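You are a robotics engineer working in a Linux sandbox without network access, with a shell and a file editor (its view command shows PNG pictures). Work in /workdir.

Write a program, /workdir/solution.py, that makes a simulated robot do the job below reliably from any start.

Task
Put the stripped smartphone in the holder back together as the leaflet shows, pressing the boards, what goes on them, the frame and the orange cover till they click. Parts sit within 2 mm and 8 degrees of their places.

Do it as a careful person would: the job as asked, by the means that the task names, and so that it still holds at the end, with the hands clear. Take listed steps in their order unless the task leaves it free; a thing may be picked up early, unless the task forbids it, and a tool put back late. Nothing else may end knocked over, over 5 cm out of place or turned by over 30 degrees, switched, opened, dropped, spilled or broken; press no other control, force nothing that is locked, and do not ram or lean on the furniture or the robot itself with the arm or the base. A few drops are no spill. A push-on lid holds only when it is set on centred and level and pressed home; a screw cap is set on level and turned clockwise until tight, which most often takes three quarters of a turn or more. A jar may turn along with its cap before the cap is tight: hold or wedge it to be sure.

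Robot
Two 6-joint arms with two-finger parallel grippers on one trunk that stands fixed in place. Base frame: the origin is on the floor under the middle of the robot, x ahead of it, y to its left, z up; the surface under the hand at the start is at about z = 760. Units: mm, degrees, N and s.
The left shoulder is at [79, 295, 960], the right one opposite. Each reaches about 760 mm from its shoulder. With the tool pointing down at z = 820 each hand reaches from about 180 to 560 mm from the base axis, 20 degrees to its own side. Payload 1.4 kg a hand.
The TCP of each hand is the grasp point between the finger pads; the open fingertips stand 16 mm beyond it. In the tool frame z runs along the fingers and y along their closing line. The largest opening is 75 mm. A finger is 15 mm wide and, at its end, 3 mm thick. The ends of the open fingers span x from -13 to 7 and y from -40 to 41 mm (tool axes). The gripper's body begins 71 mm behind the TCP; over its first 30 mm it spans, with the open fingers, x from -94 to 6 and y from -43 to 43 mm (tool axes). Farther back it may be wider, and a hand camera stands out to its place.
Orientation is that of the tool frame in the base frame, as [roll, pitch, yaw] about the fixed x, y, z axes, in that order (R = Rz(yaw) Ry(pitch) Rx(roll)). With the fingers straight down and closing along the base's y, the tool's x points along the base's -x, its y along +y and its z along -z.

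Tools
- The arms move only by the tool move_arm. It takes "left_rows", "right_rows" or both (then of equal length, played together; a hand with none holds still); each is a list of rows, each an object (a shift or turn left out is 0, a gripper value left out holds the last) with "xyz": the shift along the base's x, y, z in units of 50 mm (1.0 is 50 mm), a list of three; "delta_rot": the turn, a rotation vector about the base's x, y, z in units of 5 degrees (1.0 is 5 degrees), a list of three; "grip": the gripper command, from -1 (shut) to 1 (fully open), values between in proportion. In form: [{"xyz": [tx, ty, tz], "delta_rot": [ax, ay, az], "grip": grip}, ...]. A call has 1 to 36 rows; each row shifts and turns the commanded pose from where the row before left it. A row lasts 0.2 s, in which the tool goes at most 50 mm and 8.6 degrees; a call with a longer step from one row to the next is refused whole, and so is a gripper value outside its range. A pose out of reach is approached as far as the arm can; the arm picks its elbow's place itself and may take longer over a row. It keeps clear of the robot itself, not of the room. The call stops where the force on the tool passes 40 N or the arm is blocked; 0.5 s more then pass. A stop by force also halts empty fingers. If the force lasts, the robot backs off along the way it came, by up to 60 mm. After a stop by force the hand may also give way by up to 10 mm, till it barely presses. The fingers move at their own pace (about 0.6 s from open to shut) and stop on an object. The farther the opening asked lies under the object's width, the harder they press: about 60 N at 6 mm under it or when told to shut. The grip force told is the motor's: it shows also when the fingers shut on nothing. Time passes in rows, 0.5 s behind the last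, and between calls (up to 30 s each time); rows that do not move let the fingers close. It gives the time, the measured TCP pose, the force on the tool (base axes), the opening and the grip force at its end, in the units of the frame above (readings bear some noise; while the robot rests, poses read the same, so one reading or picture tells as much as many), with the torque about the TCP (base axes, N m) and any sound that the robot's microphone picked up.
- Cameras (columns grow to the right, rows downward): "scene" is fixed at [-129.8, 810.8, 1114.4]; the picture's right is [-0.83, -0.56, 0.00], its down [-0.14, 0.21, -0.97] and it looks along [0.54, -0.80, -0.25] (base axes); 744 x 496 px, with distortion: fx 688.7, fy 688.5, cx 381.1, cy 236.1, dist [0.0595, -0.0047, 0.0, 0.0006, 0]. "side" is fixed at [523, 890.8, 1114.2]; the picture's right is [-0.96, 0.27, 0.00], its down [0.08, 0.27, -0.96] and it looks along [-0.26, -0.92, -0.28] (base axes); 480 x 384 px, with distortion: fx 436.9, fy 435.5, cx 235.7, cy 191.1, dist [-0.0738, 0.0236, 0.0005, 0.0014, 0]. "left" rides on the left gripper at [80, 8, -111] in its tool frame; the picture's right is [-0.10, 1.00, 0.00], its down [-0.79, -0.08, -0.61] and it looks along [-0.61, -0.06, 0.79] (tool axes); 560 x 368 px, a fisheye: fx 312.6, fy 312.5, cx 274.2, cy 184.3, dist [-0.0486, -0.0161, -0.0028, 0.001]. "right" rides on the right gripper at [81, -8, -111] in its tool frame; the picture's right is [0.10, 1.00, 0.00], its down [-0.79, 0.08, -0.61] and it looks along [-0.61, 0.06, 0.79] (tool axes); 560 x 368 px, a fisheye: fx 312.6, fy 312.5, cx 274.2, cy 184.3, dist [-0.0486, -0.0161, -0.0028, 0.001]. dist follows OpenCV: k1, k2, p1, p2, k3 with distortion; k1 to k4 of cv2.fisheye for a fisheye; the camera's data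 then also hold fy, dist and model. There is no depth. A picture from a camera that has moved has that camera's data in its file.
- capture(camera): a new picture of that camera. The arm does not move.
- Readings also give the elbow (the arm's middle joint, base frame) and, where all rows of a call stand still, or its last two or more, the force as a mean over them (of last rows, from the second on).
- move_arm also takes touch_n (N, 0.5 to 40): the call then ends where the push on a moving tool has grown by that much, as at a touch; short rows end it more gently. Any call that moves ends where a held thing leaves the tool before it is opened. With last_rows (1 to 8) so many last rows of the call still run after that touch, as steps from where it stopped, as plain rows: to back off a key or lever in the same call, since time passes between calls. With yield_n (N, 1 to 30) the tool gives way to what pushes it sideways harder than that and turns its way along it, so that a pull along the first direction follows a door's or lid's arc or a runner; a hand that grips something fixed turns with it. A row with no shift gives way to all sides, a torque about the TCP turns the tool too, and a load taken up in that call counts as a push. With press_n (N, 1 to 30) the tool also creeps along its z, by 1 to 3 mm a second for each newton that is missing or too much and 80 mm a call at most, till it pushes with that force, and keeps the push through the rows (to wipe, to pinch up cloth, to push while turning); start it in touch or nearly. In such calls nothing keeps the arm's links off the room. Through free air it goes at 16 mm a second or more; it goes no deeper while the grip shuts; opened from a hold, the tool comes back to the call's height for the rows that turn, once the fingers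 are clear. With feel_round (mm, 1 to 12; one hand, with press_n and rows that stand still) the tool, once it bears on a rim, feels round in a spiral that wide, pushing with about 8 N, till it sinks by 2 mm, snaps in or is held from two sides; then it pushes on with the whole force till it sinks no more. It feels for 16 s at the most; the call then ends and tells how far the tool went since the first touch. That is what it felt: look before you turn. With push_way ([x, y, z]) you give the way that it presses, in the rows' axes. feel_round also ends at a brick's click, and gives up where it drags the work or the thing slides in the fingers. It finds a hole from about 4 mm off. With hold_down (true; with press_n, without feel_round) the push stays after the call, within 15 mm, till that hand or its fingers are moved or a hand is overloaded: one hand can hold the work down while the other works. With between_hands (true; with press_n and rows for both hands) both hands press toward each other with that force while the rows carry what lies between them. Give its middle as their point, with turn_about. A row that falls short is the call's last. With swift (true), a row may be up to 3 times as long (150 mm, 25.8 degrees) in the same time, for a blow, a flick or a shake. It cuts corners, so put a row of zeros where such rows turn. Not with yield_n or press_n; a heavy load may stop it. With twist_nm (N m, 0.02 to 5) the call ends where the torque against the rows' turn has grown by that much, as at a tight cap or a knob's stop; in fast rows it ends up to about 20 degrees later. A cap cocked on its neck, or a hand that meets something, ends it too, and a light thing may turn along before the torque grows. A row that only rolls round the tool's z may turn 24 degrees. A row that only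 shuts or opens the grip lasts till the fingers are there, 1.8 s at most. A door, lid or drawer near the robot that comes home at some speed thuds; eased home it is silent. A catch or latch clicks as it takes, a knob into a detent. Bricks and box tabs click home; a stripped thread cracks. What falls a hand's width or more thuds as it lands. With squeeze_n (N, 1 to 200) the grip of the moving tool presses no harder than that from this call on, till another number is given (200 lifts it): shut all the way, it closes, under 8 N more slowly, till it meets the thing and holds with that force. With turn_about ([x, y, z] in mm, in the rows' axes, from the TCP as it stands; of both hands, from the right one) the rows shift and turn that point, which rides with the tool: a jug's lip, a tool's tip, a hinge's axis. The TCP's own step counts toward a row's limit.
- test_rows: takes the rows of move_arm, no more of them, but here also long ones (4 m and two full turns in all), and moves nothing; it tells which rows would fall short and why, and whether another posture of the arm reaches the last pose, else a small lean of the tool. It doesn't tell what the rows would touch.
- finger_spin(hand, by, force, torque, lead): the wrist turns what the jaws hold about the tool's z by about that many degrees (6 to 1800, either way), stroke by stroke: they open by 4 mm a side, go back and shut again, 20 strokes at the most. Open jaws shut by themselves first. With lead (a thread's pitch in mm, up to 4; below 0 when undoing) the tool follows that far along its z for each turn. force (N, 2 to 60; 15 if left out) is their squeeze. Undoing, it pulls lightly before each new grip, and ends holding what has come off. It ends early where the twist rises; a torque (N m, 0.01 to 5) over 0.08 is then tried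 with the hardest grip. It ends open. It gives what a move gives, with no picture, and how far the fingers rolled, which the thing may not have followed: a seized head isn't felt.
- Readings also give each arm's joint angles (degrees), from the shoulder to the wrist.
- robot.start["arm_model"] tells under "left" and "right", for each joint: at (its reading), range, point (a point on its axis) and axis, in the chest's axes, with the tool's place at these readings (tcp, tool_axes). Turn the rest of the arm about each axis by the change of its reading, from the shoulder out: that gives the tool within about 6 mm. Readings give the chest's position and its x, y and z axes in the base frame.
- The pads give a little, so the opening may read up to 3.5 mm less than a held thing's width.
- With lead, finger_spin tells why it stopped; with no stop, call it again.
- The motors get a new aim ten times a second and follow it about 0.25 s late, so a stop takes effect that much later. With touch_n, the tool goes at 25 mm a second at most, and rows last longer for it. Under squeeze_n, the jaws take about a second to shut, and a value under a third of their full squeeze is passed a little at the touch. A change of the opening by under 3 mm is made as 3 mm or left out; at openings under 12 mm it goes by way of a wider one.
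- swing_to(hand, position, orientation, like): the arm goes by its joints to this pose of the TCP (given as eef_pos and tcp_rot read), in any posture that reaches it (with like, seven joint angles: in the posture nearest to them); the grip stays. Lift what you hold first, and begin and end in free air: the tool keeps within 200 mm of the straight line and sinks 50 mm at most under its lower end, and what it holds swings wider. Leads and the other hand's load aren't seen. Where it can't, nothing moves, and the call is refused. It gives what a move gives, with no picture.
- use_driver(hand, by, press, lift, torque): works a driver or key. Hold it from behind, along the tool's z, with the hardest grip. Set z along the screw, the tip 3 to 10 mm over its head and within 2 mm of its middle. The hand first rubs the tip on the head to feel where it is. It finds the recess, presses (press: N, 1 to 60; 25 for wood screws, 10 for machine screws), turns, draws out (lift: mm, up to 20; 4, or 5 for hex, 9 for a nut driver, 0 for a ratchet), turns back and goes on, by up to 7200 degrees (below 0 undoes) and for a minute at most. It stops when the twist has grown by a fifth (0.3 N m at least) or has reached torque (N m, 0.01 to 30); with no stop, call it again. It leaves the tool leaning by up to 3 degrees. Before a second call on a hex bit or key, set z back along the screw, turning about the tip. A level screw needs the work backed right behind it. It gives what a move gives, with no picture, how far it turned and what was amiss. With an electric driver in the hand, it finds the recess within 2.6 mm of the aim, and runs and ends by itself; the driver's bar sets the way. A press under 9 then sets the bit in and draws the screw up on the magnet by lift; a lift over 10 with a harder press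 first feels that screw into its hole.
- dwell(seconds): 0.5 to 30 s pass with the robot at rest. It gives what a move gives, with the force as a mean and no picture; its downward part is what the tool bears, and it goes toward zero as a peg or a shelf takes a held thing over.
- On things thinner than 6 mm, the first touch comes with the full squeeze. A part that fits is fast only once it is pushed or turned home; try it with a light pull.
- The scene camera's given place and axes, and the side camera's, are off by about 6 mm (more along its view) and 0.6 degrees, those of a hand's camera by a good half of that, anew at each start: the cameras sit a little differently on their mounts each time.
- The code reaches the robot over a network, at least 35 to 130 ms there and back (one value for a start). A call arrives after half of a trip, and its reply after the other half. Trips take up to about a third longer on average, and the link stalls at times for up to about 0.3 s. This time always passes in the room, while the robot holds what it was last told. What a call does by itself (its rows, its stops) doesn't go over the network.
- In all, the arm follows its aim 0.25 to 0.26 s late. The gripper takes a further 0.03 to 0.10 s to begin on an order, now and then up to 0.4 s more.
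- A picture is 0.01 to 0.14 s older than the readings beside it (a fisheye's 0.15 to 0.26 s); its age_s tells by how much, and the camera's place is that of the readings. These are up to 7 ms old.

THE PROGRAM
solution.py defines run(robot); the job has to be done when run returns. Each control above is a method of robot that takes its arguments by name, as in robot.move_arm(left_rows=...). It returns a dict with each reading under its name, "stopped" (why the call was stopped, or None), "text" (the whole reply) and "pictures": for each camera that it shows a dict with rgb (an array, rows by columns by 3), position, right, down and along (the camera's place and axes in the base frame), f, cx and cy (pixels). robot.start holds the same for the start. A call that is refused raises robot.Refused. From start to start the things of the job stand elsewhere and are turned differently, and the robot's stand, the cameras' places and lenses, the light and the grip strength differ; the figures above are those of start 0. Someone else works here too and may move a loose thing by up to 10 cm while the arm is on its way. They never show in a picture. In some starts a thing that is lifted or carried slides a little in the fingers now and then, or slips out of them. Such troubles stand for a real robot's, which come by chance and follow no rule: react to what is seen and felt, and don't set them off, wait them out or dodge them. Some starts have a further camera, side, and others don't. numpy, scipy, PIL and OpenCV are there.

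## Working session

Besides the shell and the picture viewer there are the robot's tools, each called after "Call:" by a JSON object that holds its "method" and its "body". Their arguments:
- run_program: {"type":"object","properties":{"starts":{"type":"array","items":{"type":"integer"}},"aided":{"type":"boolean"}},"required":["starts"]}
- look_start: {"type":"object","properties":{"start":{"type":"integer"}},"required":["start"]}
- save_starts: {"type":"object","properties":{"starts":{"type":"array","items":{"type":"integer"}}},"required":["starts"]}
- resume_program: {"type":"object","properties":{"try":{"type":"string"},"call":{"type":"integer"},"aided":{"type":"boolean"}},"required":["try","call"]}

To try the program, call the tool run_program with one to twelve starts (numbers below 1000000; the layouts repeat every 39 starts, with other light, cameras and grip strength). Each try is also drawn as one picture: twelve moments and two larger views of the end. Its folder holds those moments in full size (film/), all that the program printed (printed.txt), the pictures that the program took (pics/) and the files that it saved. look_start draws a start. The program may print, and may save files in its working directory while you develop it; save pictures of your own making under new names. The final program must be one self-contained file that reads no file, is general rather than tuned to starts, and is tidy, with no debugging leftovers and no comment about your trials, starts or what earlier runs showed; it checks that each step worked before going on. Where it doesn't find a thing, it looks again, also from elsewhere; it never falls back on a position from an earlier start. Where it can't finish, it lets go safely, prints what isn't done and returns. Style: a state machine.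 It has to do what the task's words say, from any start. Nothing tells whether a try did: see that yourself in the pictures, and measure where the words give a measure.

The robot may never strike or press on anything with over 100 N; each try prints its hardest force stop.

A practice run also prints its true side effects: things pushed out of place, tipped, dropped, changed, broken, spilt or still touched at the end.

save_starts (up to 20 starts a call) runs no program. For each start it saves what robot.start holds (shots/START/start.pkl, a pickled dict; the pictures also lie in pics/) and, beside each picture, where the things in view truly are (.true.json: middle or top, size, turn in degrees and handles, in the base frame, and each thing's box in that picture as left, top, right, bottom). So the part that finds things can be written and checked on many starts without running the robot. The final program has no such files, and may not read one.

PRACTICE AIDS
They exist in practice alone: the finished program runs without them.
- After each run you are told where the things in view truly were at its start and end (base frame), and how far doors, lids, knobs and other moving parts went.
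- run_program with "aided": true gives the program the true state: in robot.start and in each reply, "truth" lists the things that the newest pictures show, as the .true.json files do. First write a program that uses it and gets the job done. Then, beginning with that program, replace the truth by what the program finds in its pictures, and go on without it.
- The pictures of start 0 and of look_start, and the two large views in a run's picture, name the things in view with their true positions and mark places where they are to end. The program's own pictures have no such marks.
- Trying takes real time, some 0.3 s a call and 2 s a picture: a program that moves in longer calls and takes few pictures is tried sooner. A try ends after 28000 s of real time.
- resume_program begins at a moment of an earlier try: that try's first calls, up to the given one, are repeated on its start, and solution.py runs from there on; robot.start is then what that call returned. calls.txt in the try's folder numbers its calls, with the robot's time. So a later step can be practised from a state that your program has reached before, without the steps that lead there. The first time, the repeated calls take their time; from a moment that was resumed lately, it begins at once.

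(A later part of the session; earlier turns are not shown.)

```bash
cd /workdir; ls; ls dev dev/src; wc -l dev/src/*; cat solution.py
```

```text
dev
pics
runs
shots
solution.py
start0
t2.py
truth_tab.py
dev:
__pycache__
ba.pkl
ba.py
cal.py
cam.py
close.py
col.py
devrun.py
dyn.py
dyn2.py
edge.py
fba.py
fuse.py
gba.pkl
gba.py
gba2.py
guard.py
kin.py
leaf.py
mont.py
pba.py
pba_battery.pkl
pba_charging.pkl
pba_clip.pkl
pba_cover.pkl
pba_earpiece.pkl
pba_frame.pkl
pba_headphone.pkl
pba_logic.pkl
pba_loud.pkl
pba_main.pkl
pba_motor.pkl
pba_selfie.pkl
pba_shield.pkl
pba_sim.pkl
pba_strip.pkl
pba_wide.pkl
pre.py
reach.py
src
t_find.py
t_mat.py
truth.py
views.pkl
xl.py

dev/src:
10_geometry.py
20_shapes.py
25_parts.py
30_view.py
35_find.py
40_arm.py
50_grasp.py
   96 dev/src/10_geometry.py
  100 dev/src/20_shapes.py
  208 dev/src/25_parts.py
  179 dev/src/30_view.py
  113 dev/src/35_find.py
  279 dev/src/40_arm.py
   66 dev/src/50_grasp.py
 1041 total
import sys; sys.path.insert(0,'/workdir/dev')
from pre import *
from cam import O
def tw(m): return to_twist(m)*[1,1,1,57.3,57.3,57.3]
def run(robot):
    robot=devrun.Rec(robot); s=devrun.startno(); TR=truth(s)
    arms=setup(robot);parts=make_parts();keys=set(robot.start)
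    def say(a,tag):
        r=a.reply;P('   ',tag,'t',r['t'],'F',r[a.name+'_force'],'w',r[a.name+'_width'],r[a.name+'_grasp_force'],{k:v for k,v in r.items() if k not in keys and 'allow' not in k})
    def true(part):
        t=[t for t in robot.truth if t['name'].endswith(part.name)]
        return (np.array(t[0]['centre'])-[O[s%39][0]-15,O[s%39][1]-135,766],t[0]['yaw']+90,t[0]['tilt']) if t else None
    def see(a,part,p,info,frozen=False,reach=6):
        v=a.capture()
        if frozen: v.hand=a.hand;v.camera=v.hand@a.mount;v.hide_hand(a.mount,v.opening,2)
        else: a.locate(v,BENCH_EDGES)
        keep(v,a.name,part.name)
        plan=Plan(v,p[:3,3],part.radius+30,.5 if part.radius<20 else 1)
        sc,q=search(plan,part,p[:3,3],reach,heading(p)+np.array([-8,0,8]))
        f=fit_part([v],part,q,info);v.part=f.pose
        return f,sc
    def seat(part): return part.on.seat@part.seat if part.on else part.seat
    for pi,part in enumerate(parts[:11]):
      try:
        t=[t for n,t in TR.items() if n.endswith(part.name)][0]
        if t['tilt']: continue
        ground=0 if t['w'][2]>1.5 else -6
        p=shift(*t['w'][:2],7 if part.stand else ground)@turn('z',t['yaw']+90)
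        goal=seat(part);opts=[]
        for a in arms:
            for grip in part.grips:
                for b in ((90,-90),(0,180))[grip.axis]:
                    for lean in (0,10,20,30):
                        g=make_grasp(part,grip,b,lean,[(UP,grip.floor)])
                        if a.reach(goal@g.hand,grip.width+10) is None or a.reach(shift(z=25)@goal@g.hand,grip.width+10) is None: continue
                        for T in (part.turns() if part.symmetry>1 or pi>3 else [np.eye(4),turn('z',180)]):
                            if a.reach(p@T@g.hand,grip.width+14) is not None and a.reach(shift(z=25)@p@T@g.hand,grip.width+14) is not None: opts.append((g.cost+lean/20+abs(b)/200,a,g,T,b))
        if not opts: P(part.name,'no plan');continue
        _,a,g,T,b=min(opts,key=lambda o:o[0]);p=p@T;w=g.grip.width
        for o in arms:
            if o is not a: o.park()
        P(part.name,a.name,'bearing',b,'lean',g.lean,'t',robot.t)
        op=w+12;small=part.radius<17 and part.name!='charging board'
        a.travel(a.joints_for(shift(z=25)@p@g.hand),op)
        info=certainty([2,2,.1 if small else 3],[.2,.2,8])
        f,sc=see(a,part,p,info);p=f.pose if part.symmetry<10 else shift(*f.pose[:3,3])@pose(p[:3,:3]);P('  see',sc,f.share,p[:3,3],heading(p))
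        a.settle(a.joints_for(shift(z=8)@p@g.hand,a.q))
        def again(tag):
            f,sc=see(a,part,p,info,True,3);q=shift(*f.pose[:3,3])@turn('z',heading(f.pose if part.symmetry<10 else p))
            P('  ',tag,round(sc,2),round(f.share,2),q[:3,3],round(heading(q),1),'hand err',tw(inverse(q@g.hand)@a.hand));return q
        p=again('see2')
        if small:
            low=apply(p@g.hand,tip_corners(op))[:,2].min()-ground
            for d in (3,6):
                q=a.joints_for(shift(z=-low-d)@p@g.hand,a.q)
                a.play(a.ramp([q],4)+a.shiver(q,6,1.3));z=apply(a.hand,tip_corners(op))[:,2].min();say(a,f'touch {d} z {z-ground:.2f}')
            p=shift(z=z-ground)@p
            p=again('touched')
        for k in range(3):
            a.settle(a.joints_for(p@g.hand,a.q));p=again('at grasp')
            if np.abs(tw(inverse(p@g.hand)@a.hand)[:3]*[.5,.5,1]).max()<.35: break
        before=inverse(a.hand)@p
        a.play([a.aim]*7,0,squeeze_n=[20,12,40][s%3]);say(a,'shut')
        a.play(a.ramp([a.joints_for(shift(z=25)@a.hand,a.q)],8));say(a,'lifted')
        v=a.capture();keep(v,a.name,part.name);v.camera=a.mount;v.hide_hand(a.mount,v.opening,1)
        ex=inverse(g.hand);ex[[0,2],3]=before[[0,2],3]
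        f=fit_part([v],part,ex,certainty([.7,.7,.2],[1.5,1.5,2]));held=f.pose;v.part=held;P('  held',round(f.share,2),tw(inverse(ex)@held),'vs plan',tw(g.hand@held))
        if part.symmetry>10: held=shift(*held[:3,3])@pose(ex[:3,:3])
        target=goal@inverse(held)
        a.travel(a.joints_for(shift(z=20)@target))
        def rel(tag):
            v=a.locate(a.capture(),BENCH_EDGES);keep(v,a.name,part.name);v.part=v.hand@held
            e=tw(inverse(goal)@v.hand@held);v2=View.__new__(View);v2.__dict__.update(v.__dict__);v2.camera=a.mount;v2.hide_hand(a.mount,v.opening,1)
            f=fit_part([v2],part,held,certainty([.7,.7,.2],[1.5,1.5,2]),(2,1.5))
            P('  ',tag,round(v.fit.share,2),e,'slip',tw(inverse(held)@f.pose));return e
        rel('hover')
        for k in range(3):
            a.settle(a.joints_for(shift(z=5)@target,a.q));e=rel('near')
            if np.abs(e[:2]).max()<.3: break
        for d in (1,4):
            q=a.joints_for(shift(z=-d)@target,a.q);a.play(a.ramp([q],2)+a.shiver(q,8,1.4));say(a,f'down {d}');rel('down')
        for n in (5,12,20)[:3 if part.clicks else 1]:
            a.play([a.aim]*12,press_n=n,push_way=[0,0,-1]);say(a,f'press {n}');rel('pressed');a.aim=a.q.copy()
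        a.play([a.aim]*4,w+4);say(a,'open')
        a.play(a.ramp([a.joints_for(shift(z=20)@a.hand,a.q)],6));a.play([a.aim]*3,60)
        f,sc=see(a,part,goal,certainty([1,1,1],[3,3,3]),reach=1.5);P('  final',round(sc,2),round(f.share,2),tw(inverse(goal)@f.pose),true(part))
      except Trouble as e: P('trouble',e);say(a,'x')
      save()
```

```bash
cd /workdir; cat runs/012_start32/log.txt | cut -c1-260 | head -150
```

```text
mount 676.2855561323922 0.8782929300420679 [ 0.6   0.27  1.25  0.   -0.01 -0.  ]
mount 652.8816530233412 0.8478982506796638 [ 2.21  0.91 -0.09  0.01  0.   -0.01]
headphone module no plan
selfie camera right bearing 0 lean 0 t 40.4
  see 1.6066932573754984 0.9612909375380516 [  42.37 -195.55    0.  ] -35.91674919878126
   see2 1.55 0.89 [  42.84 -196.33    0.01] -33.7 hand err [ 2.5   0.03 -7.41  0.08  0.11  2.43]
    touch 3 z 1.30 t 51.1 F [0.1, -0.2, 2.7] w 21.4 0.0 {}
    touch 6 z 1.19 t 53.4 F [2.6, -0.7, 3.6] w 21.4 0.1 {}
   touched 1.23 0.79 [  42.53 -196.34    1.2 ] -32.5 hand err [-0.46  0.7   2.68 -0.31 -0.12  1.33]
   at grasp 1.15 0.88 [  42.31 -196.81    1.2 ] -36.0 hand err [-1.36  0.42 -0.24 -0.2  -0.08 -3.5 ]
   at grasp 0.8 0.83 [  42.56 -196.25    1.21] -36.0 hand err [ 2.37 -2.53  1.43  0.28  0.27 -0.3 ]
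   at grasp 1.49 0.87 [  42.39 -195.89    1.21] -35.8 hand err [-1.98 -0.16 -1.06 -0.03 -0.2   0.3 ]
    shut t 66.7 F [-2.1, 1.0, 0.5] w 7.9 40.3 {'left_mean force': [1.36, -0.18, 0.49], 'right_mean force': [-2.05, -0.24, 0.08]}
    lifted t 68.1 F [-3.8, -0.3, -1.3] w 7.9 40.1 {}
  held 0.63 [ 0.54  0.04  0.02 -0.12  0.47  0.4 ] vs plan [-1.51  0.04 -1.04 -0.12  0.47  0.4 ]
   hover 0.84 [ 2.22  4.24 26.21  0.64 -0.88  0.22] slip [-0.12  0.07  0.01 -0.1   0.54  0.29]
   near 0.84 [ 0.73  1.32  4.03 -0.11  0.04  0.02] slip [-0.08  0.05  0.01 -0.04  0.48  0.14]
   near 0.85 [-0.38 -0.18  4.81 -0.05  0.01  0.06] slip [-0.13  0.06  0.    0.05  0.89 -0.06]
   near 0.84 [-2.74 -2.4   1.6  -0.3   0.41 -0.06] slip [ 0.06  0.19  0.01 -0.44 -0.3   0.7 ]
    down 1 t 84.8 F [-3.9, -2.3, -1.4] w 7.9 39.9 {}
   down 0.83 [ 1.14  1.64  1.55  0.53 -0.45 -0.08] slip [-0.15  0.17 -0.   -0.24  0.81  0.46]
    down 4 t 87.9 F [4.9, 3.7, 0.1] w 7.9 39.8 {}
   down 0.84 [ 1.14  0.64 -0.07  0.34 -0.4  -0.11] slip [-0.07  0.04  0.   -0.09  0.16  0.37]
    press 5 t 91.2 F [3.8, 1.7, 6.7] w 7.9 39.5 {'left_mean force': [0.96, -0.28, 0.35], 'right_mean force': [2.98, 2.27, 4.98]}
   pressed 0.86 [ 1.12  0.83 -0.77  0.5  -0.51 -0.12] slip [ 0.21  0.01  0.02  0.05 -0.35  0.18]
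    open t 93.1 F [2.4, 1.1, 4.4] w 12.9 0.0 {'left_mean force': [1.04, -0.1, 0.05], 'right_mean force': [1.03, 0.78, 4.33]}
  final 1.35 0.88 [ 0.86  0.81 -0.17 -0.99 -1.33 -0.39] (array([-17.,  60.,  22.]), 180.0, 0)
earpiece right bearing 0 lean 0 t 96.2
  see 2.178808038969023 0.8826237637381262 [ -71.71 -192.33   -0.  ] -10.710761547734505
   see2 0.31 0.72 [ -71.34 -191.52   -0.  ] -11.3 hand err [-1.24  0.52  1.63 -0.27 -0.01 -0.48]
    touch 3 z 0.85 t 107.2 F [-0.7, 0.1, 7.5] w 20.1 0.0 {}
    touch 6 z 0.76 t 109.5 F [0.6, 0.7, 10.1] w 20.1 0.1 {}
   touched 0.55 0.78 [ -71.98 -191.83    0.75] -10.9 hand err [-1.87  0.65  2.69 -0.08 -0.1   0.25]
   at grasp 0.44 0.69 [ -71.68 -192.01    0.75] -11.0 hand err [-1.69  0.58  2.28 -0.18  0.    0.31]
   at grasp 0.39 0.72 [ -71.63 -191.88    0.74] -10.1 hand err [-1.19  0.07  2.23  0.23 -0.21  0.77]
   at grasp 0.48 0.75 [ -72.2  -191.06    0.73] -11.4 hand err [-1.12 -0.75  2.23  0.05 -0.15 -1.43]
    shut t 121.8 F [2.1, -0.6, 1.9] w 5.9 44.7 {'left_mean force': [1.03, 0.15, 0.0], 'right_mean force': [1.56, 0.28, 1.5]}
    lifted t 123.3 F [-0.9, 0.0, -2.3] w 5.9 44.5 {}
  held 0.59 [-0.02 -0.   -0.01  0.14  0.58 -0.43] vs plan [-1.16 -0.    2.22  0.14  0.58 -0.43]
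   hover 0.9 [-3.74  0.15 22.25 -0.23  0.32  0.35] slip [-0.14 -0.   -0.02  0.19  0.61 -0.57]
   near 0.87 [-4.56 -0.61  3.66 -0.35  0.39  0.34] slip [-0.12 -0.   -0.01  0.01  0.27 -0.03]
   near 0.84 [-0.96 -0.37  2.34 -0.12  0.17 -0.01] slip [-0.4   0.   -0.01  0.06  0.2  -0.16]
   near 0.85 [-0.7   0.6   2.23 -0.12  0.13 -0.09] slip [-0.13  0.   -0.01 -0.02  0.51  0.04]
    down 1 t 140.2 F [-5.2, -4.6, -0.2] w 5.9 44.8 {}
   down 0.84 [-0.31 -0.1   2.21  0.2   0.29 -0.05] slip [-0.01  0.   -0.   -0.1   0.18  0.26]
    down 4 t 143.3 F [4.0, 2.5, 2.0] w 5.9 45.2 {}
   down 0.85 [ 0.28  0.4   2.1   0.43 -0.01  0.04] slip [-0.22 -0.   -0.02  0.01  0.93 -0.06]
    press 5 t 146.5 F [2.7, 2.7, 6.2] w 5.9 44.2 {'left_mean force': [0.51, 0.03, 0.07], 'right_mean force': [2.74, 2.23, 5.47]}
   pressed 0.84 [ 0.26  0.4   2.11  0.53 -0.04  0.08] slip [-0.16  0.   -0.02  0.01  0.99 -0.07]
    open t 148.2 F [2.0, 1.6, 6.1] w 10.9 0.2 {'left_mean force': [0.54, -0.06, 0.29], 'right_mean force': [2.01, 1.8, 4.84]}
  final 0.93 0.59 [ 0.08  0.72 -0.47  0.21 -0.48 -3.58] (array([-1., 61., 22.]), 0.0, 0)
vibration motor right bearing 0 lean 0 t 151.4
  see 1.8294973765070972 0.948003551278101 [ -53.97 -159.5     0.01] -105.00000000000001
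   see2 1.54 0.89 [ -53.53 -158.63    0.01] -105.0 hand err [ 0.11  5.8   2.56 -0.33  0.75  0.07]
    touch 3 z 0.14 t 163.3 F [0.2, -1.7, 10.6] w 21.8 0.0 {}
    touch 6 z 0.04 t 165.6 F [0.0, -2.6, 12.7] w 21.8 0.1 {}
   touched 1.53 0.88 [ -53.86 -157.5     0.05] -105.0 hand err [-0.01  5.72  2.6  -0.61  0.66  0.27]
   at grasp 1.39 0.89 [ -54.14 -157.7     0.05] -105.0 hand err [ 0.54  5.59  2.21 -0.89 -0.04  0.18]
   at grasp 1.5 0.87 [ -54.69 -157.69    0.05] -105.0 hand err [ 1.25  4.72  2.3  -0.88  0.07  0.27]
   at grasp 1.89 0.9 [ -55.04 -157.93    0.06] -105.0 hand err [ 0.75 -2.28  2.06  0.49  0.14 -0.38]
    shut t 178.1 F [-0.3, -0.8, 0.2] w 8.6 36.5 {'left_mean force': [0.76, 0.04, 0.04], 'right_mean force': [0.38, -0.62, 0.54]}
    lifted t 179.6 F [0.5, 0.0, -1.8] w 8.6 36.9 {}
  held 0.84 [ 0.97  0.16  0.08  0.08 -0.8   0.  ] vs plan [ 1.78  0.16  2.16  0.08 -0.8   0.  ]
   hover 0.87 [ 1.29  1.97 21.91 -0.39 -0.52  0.35] slip [ 0.   -0.11 -0.03  0.09  0.59  0.  ]
   near 0.84 [-1.83 -4.37  1.91 -0.25  0.93  0.67] slip [ 0.04 -0.08 -0.02  0.18  0.22 -0.  ]
   near 0.86 [ 2.3  -1.04  2.09  0.16 -0.39 -0.21] slip [ 0.01 -0.13  0.01  0.17  0.17 -0.  ]
   near 0.85 [-1.12 -1.25  4.2  -0.18  0.22  0.02] slip [ 0.19 -0.07  0.02  0.2  -0.12  0.  ]
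    down 1 t 198.8 F [1.0, -0.6, 1.5] w 8.6 37.3 {}
   down 0.85 [-0.71 -0.1   2.07 -0.17  0.23 -0.  ] slip [ 0.03 -0.41  0.    0.09  0.09 -0.  ]
    down 4 t 201.8 F [2.4, 1.9, 4.4] w 8.6 36.8 {}
   down 0.86 [-0.4   0.22  1.94 -0.04  0.05  0.05] slip [ 0.21 -0.01  0.01  0.11 -0.48 -0.  ]
    press 5 t 205.0 F [3.1, 1.5, 6.6] w 8.6 36.9 {'left_mean force': [0.37, -0.01, -0.13], 'right_mean force': [3.01, 1.2, 6.35]}
   pressed 0.85 [-0.33  0.24  1.82  0.02  0.01  0.09] slip [ 0.24 -0.17  0.01  0.19 -0.17 -0.  ]
    open t 206.6 F [0.1, 0.2, 5.2] w 13.5 0.0 {'left_mean force': [0.37, -0.11, -0.02], 'right_mean force': [-0.14, -0.04, 5.02]}
  final 1.51 0.62 [ 0.57  0.02  0.13  0.44 -0.86 -0.8 ] (array([ 18., -55.,  22.]), -88.0, 0)
charging board right bearing 0 lean 0 t 209.7
  see 1.7668744351631422 0.7947669652173425 [  30.4 -134.7    6.5] 0.3195929799078764
   see2 0.88 0.78 [  30.41 -134.56    6.46] -0.1 hand err [-1.78  1.33 -1.59 -0.47 -0.38 -0.68]
   at grasp 0.96 0.82 [  30.32 -134.77    6.51] 0.2 hand err [-1.66  1.2  -1.37 -0.48 -0.36  0.4 ]
   at grasp 1.05 0.77 [  30.16 -134.65    6.04] 0.3 hand err [-1.49  1.19 -1.81 -0.38 -0.37  0.21]
   at grasp 0.93 0.75 [  30.23 -134.14    5.96] 0.3 hand err [-1.39  1.29 -2.06 -0.17 -0.58 -0.17]
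    shut t 228.6 F [-0.3, 0.3, 4.8] w 5.9 40.0 {'left_mean force': [0.43, -0.22, -0.12], 'right_mean force': [0.04, 0.01, 4.74]}
    lifted t 230.0 F [-0.3, 1.3, -1.3] w 5.9 40.3 {}
  held 0.84 [ 0.33  0.14 -0.01  0.12 -0.18  0.32] vs plan [-1.24  0.14 -2.03  0.12 -0.18  0.32]
   hover 0.8 [-5.68 -6.27 13.72 -1.04  1.2   0.38] slip [ 0.08  0.03 -0.06  0.45  0.18 -0.16]
   near 0.79 [-3.29 -5.06  0.39 -1.12  0.98  0.01] slip [ 0.11 -0.03 -0.    0.05 -0.13 -0.25]
   near 0.8 [-0.67 -1.7   0.44 -0.29  0.2  -0.09] slip [ 0.01 -0.05 -0.01 -0.19  0.58 -0.29]
   near 0.8 [-0.32  0.56  0.12 -0.09  0.05 -0.12] slip [ 0.03  0.16 -0.03  1.43  0.58  0.38]
    down 1 t 245.1 F [2.3, 1.3, 2.2] w 5.9 39.7 {}
   down 0.82 [-0.3   0.8   0.06  0.06  0.02  0.25] slip [ 0.02  0.1  -0.04  0.72  0.66  0.05]
    down 4 t 248.1 F [2.0, 0.0, 2.9] w 5.9 40.4 {}
   down 0.81 [-0.06  0.94 -0.11  0.21 -0.08  0.26] slip [-0.    0.05  0.01  0.54  0.87 -0.25]
    press 5 t 251.4 F [1.3, -0.4, 7.0] w 5.9 40.3 {'left_mean force': [0.22, -0.1, -0.16], 'right_mean force': [0.69, 0.14, 5.59]}
   pressed 0.8 [ 0.01  0.95 -0.32  0.27 -0.1   0.31] slip [ 0.01  0.04  0.03  0.54  0.7  -0.26]
    press 12 t 254.7 F [1.0, -1.1, 12.6] w 5.9 40.0 {'left_mean force': [0.18, -0.18, -0.01], 'right_mean force': [0.8, -0.13, 11.53]}
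   pressed 0.81 [ 0.02  0.94 -0.59  0.31 -0.13  0.29] slip [ 0.07  0.11  0.    0.84  0.77 -0.2 ]
    press 20 t 257.9 F [-1.1, -2.2, 20.3] w 5.9 40.4 {'left_mean force': [0.33, -0.03, -0.08], 'right_mean force': [-0.39, -1.01, 17.93], 'heard': 'snap'}
   pressed 0.81 [ 0.29  0.61 -1.69  0.59  0.01  0.14] slip [0.26 0.25 0.03 1.58 0.04 0.34]
    open t 259.7 F [-2.0, -1.7, 19.3] w 10.6 0.1 {'left_mean force': [0.19, -0.01, -0.03], 'right_mean force': [-2.13, -2.64, 19.59]}
  final 1.27 0.48 [-3.36  1.12 -0.15  6.07  5.63  1.17] (array([ -7., -54.,  22.]), 0.0, 0)
logic board left bearing -90 lean 0 t 268.4
  see 1.789562067255572 0.8189402973253436 [ 15.06 134.81   7.16] 0.20194595821760195
   see2 1.69 0.79 [ 15.8  135.22   8.21] 0.2 hand err [-0.44 -3.03 -3.89  0.41  0.16 -0.11]
   at grasp 1.63 0.81 [ 15.64 135.08   7.93] 0.4 hand err [-0.46  2.11 -3.21 -0.27 -0.3   0.51]
   at grasp 1.44 0.78 [ 15.04 135.25   8.25] 0.3 hand err [-0.44  0.05  2.29  0.21  0.26 -0.16]
   at grasp 1.62 0.82 [ 16.22 136.61   8.15] 0.4 hand err [ 1.03 -2.35  2.27  0.11  0.15 -0.18]
    shut t 288.5 F [-2.7, 1.4, -0.2] w 49.2 38.6 {'left_mean force': [-1.91, 1.58, -0.36], 'right_mean force': [0.12, 0.37, -1.15]}
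    lifted t 289.9 F [-1.3, 1.2, -0.9] w 49.2 38.6 {}
  held 0.73 [-0.19 -0.63  0.22 -1.53  2.34  0.05] vs plan [-0.19 -1.71  2.5  -1.53  2.34  0.05]
   hover 0.88 [ 2.03 -4.12 30.34 -1.2   0.01 -0.48] slip [-0.01  0.14  0.14  0.28  0.34 -0.02]
   near 0.91 [-0.38 -0.35  4.06  0.15  0.21 -0.16] slip [-0.02  0.11  0.15  0.46  0.17  0.01]
   near 0.96 [-0.71  0.02  2.84  0.06  0.02 -0.22] slip [-0.01  0.14  0.18  0.58  0.29 -0.01]
   near 0.92 [ 0.75 -0.72  7.5  -0.05 -0.16  0.02] slip [-0.01  0.09  0.11  0.34  0.22 -0.04]
    down 1 t 305.7 F [0.3, 0.1, -0.5] w 49.2 38.7 {}
   down 0.96 [ 2.   -0.98  1.99 -0.27 -0.39  0.03] slip [-0.01  0.13  0.16  0.46  0.27 -0.04]
    down 4 t 308.8 F [1.3, -1.8, -0.9] w 49.2 38.7 {}
   down 0.93 [ 2.23 -0.96  2.69 -0.38 -0.59  0.07] slip [-0.    0.14  0.17  0.42  0.17 -0.01]
    press 5 t 312.0 F [3.3, -3.2, 5.3] w 49.2 38.3 {'left_mean force': [1.84, -2.35, 4.87], 'right_mean force': [0.34, 0.2, -0.69]}
   pressed 0.89 [ 3.78 -2.59  1.58 -0.88 -0.99  0.02] slip [-0.    0.11  0.16  0.11 -0.03 -0.03]
    press 12 t 315.2 F [0.7, -0.7, 11.5] w 49.2 38.5 {'left_mean force': [1.39, -1.82, 10.55], 'right_mean force': [0.28, 0.19, -0.53]}
   pressed 0.92 [ 3.91 -2.71  1.4  -1.11 -1.23  0.04] slip [-0.01  0.09  0.16 -0.1   0.4  -0.08]
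    press 20 t 318.4 F [0.3, -1.5, 18.5] w 49.2 38.2 {'left_mean force': [0.77, -1.16, 17.02], 'right_mean force': [0.17, 0.21, -0.69]}
   pressed 0.94 [ 4.11 -2.9   0.89 -1.18 -1.36  0.04] slip [-0.03  0.02  0.21 -1.21  0.4  -0.09]
    open t 320.2 F [-1.0, -0.8, 17.0] w 54.1 0.0 {'left_mean force': [-1.02, 0.38, 18.31], 'right_mean force': [0.32, 0.25, -0.64]}
  final 1.22 0.43 [ 4.84  4.19  0.6  -0.99 -2.32 -1.06] (array([ 5., 28., 24.]), -1.0, 1)
sim reader left bearing 0 lean 0 t 323.1
  see 2.1609186266149254 0.8450241568258777 [-150.09   15.03    7.  ] -0.027117027601244927
   see2 -0.55 0.29 [-155.61   18.31    7.  ] 1.7 hand err [-3.76 -1.82 -3.16 -0.33  0.45  1.61]
    touch 3 z 9.18 t 336.6 F [1.1, -3.3, 6.6] w 49.2 39.7 {'stops so far': '1, the hardest at 40 N'}
    touch 6 z 8.89 t 338.8 F [1.2, 0.7, 5.7] w 49.2 39.5 {'stops so far': '1, the hardest at 40 N'}
   touched -0.51 0.28 [-150.85   14.27   15.89] -1.7 hand err [ 2.97 -1.    8.23  1.27 -0.18 -3.26]
   at grasp -0.51 0.42 [-153.14   14.41   15.89] 7.2 hand err [-4.03 -2.16 -2.99  0.6  -0.11  9.09]
   at grasp -0.51 0.38 [-155.03   15.23   15.9 ] 2.5 hand err [-2.07 -1.09  0.73 -0.12  0.2  -4.56]
   at grasp -0.54 0.29 [-157.68   16.79   15.89] -6.4 hand err [-2.57 -0.95  2.27 -0.23 -0.09 -9.07]
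    shut t 351.5 F [0.7, -0.2, -1.0] w 49.2 39.6 {'left_mean force': [0.48, -0.72, -0.51], 'right_mean force': [0.09, 0.22, -0.07], 'stops so far': '1, the hardest at 40 N'}
    lifted t 353.0 F [0.3, -0.4, -2.3] w 49.2 39.9 {'stops so far': '1, the hardest at 40 N'}
  held 0.37 [ 0.21 -0.52  0.03  0.04 -0.66 -0.17] vs plan [-2.21 -0.52  2.29  0.04 -0.66 -0.17]
   hover 0.21 [ 8.26 -9.67 30.19 -2.07 -2.75  0.11] slip [ 0.19  0.02  0.02  0.18 -0.67 -0.03]
   near 0.78 [-4.07  0.73  3.1   0.01  0.54 -0.07] slip [ 0.19 -0.18  0.01 -0.23 -0.39 -1.26]
   near 0.72 [-1.78  0.5   8.49  0.04  0.08  0.04] slip [ 0.11 -0.1   0.01  0.22 -0.48 -1.34]
   near 0.79 [-0.67 -1.34  0.81 -0.25 -0.17 -0.17] slip [ 0.19  0.03 -0.02  0.53  0.74 -1.24]
    down 1 t 369.8 F [-2.9, 2.5, -0.8] w 49.2 40.2 {'stops so far': '1, the hardest at 40 N'}
   down 0.69 [ 0.26 -0.96  1.29 -0.23 -0.18  0.03] slip [ 0.21 -0.01  0.01  0.39  0.24 -0.58]
    down 4 t 372.8 F [-5.9, 4.3, -0.5] w 49.2 39.8 {'stops so far': '1, the hardest at 40 N'}
   down 0.67 [ 2.29 -2.38  4.53 -0.67 -0.79  0.06] slip [ 0.25 -0.17  0.01  0.02  0.31 -1.43]
    press 5 t 376.1 F [-0.5, -1.2, 6.2] w 49.2 39.4 {'left_mean force': [3.13, -2.69, 4.53], 'right_mean force': [-0.03, -0.11, -0.07], 'stops so far': '1, the hardest at 40 N'}
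   pressed 0.79 [ 1.59 -1.35  0.57 -0.64 -0.73 -0.22] slip [ 0.08 -0.18  0.01  0.08  0.42 -2.06]
    press 12 t 379.3 F [-0.7, 0.3, 11.8] w 49.2 39.7 {'left_mean force': [2.9, -2.58, 10.21], 'right_mean force': [-0.06, -0.02, -0.12], 'stops so far': '1, the hardest at 40 N'}
   pressed 0.79 [ 1.68 -1.38  0.42 -0.82 -0.96 -0.31] slip [ 0.23 -0.19  0.01 -0.22  0.39 -1.66]
    press 20 t 382.5 F [-5.0, 3.8, 18.0] w 49.2 39.6 {'left_mean force': [0.55, -0.52, 16.75], 'right_mean force': [-0.11, 0.05, 0.09], 'stops so far': '1, the hardest at 40 N'}
```

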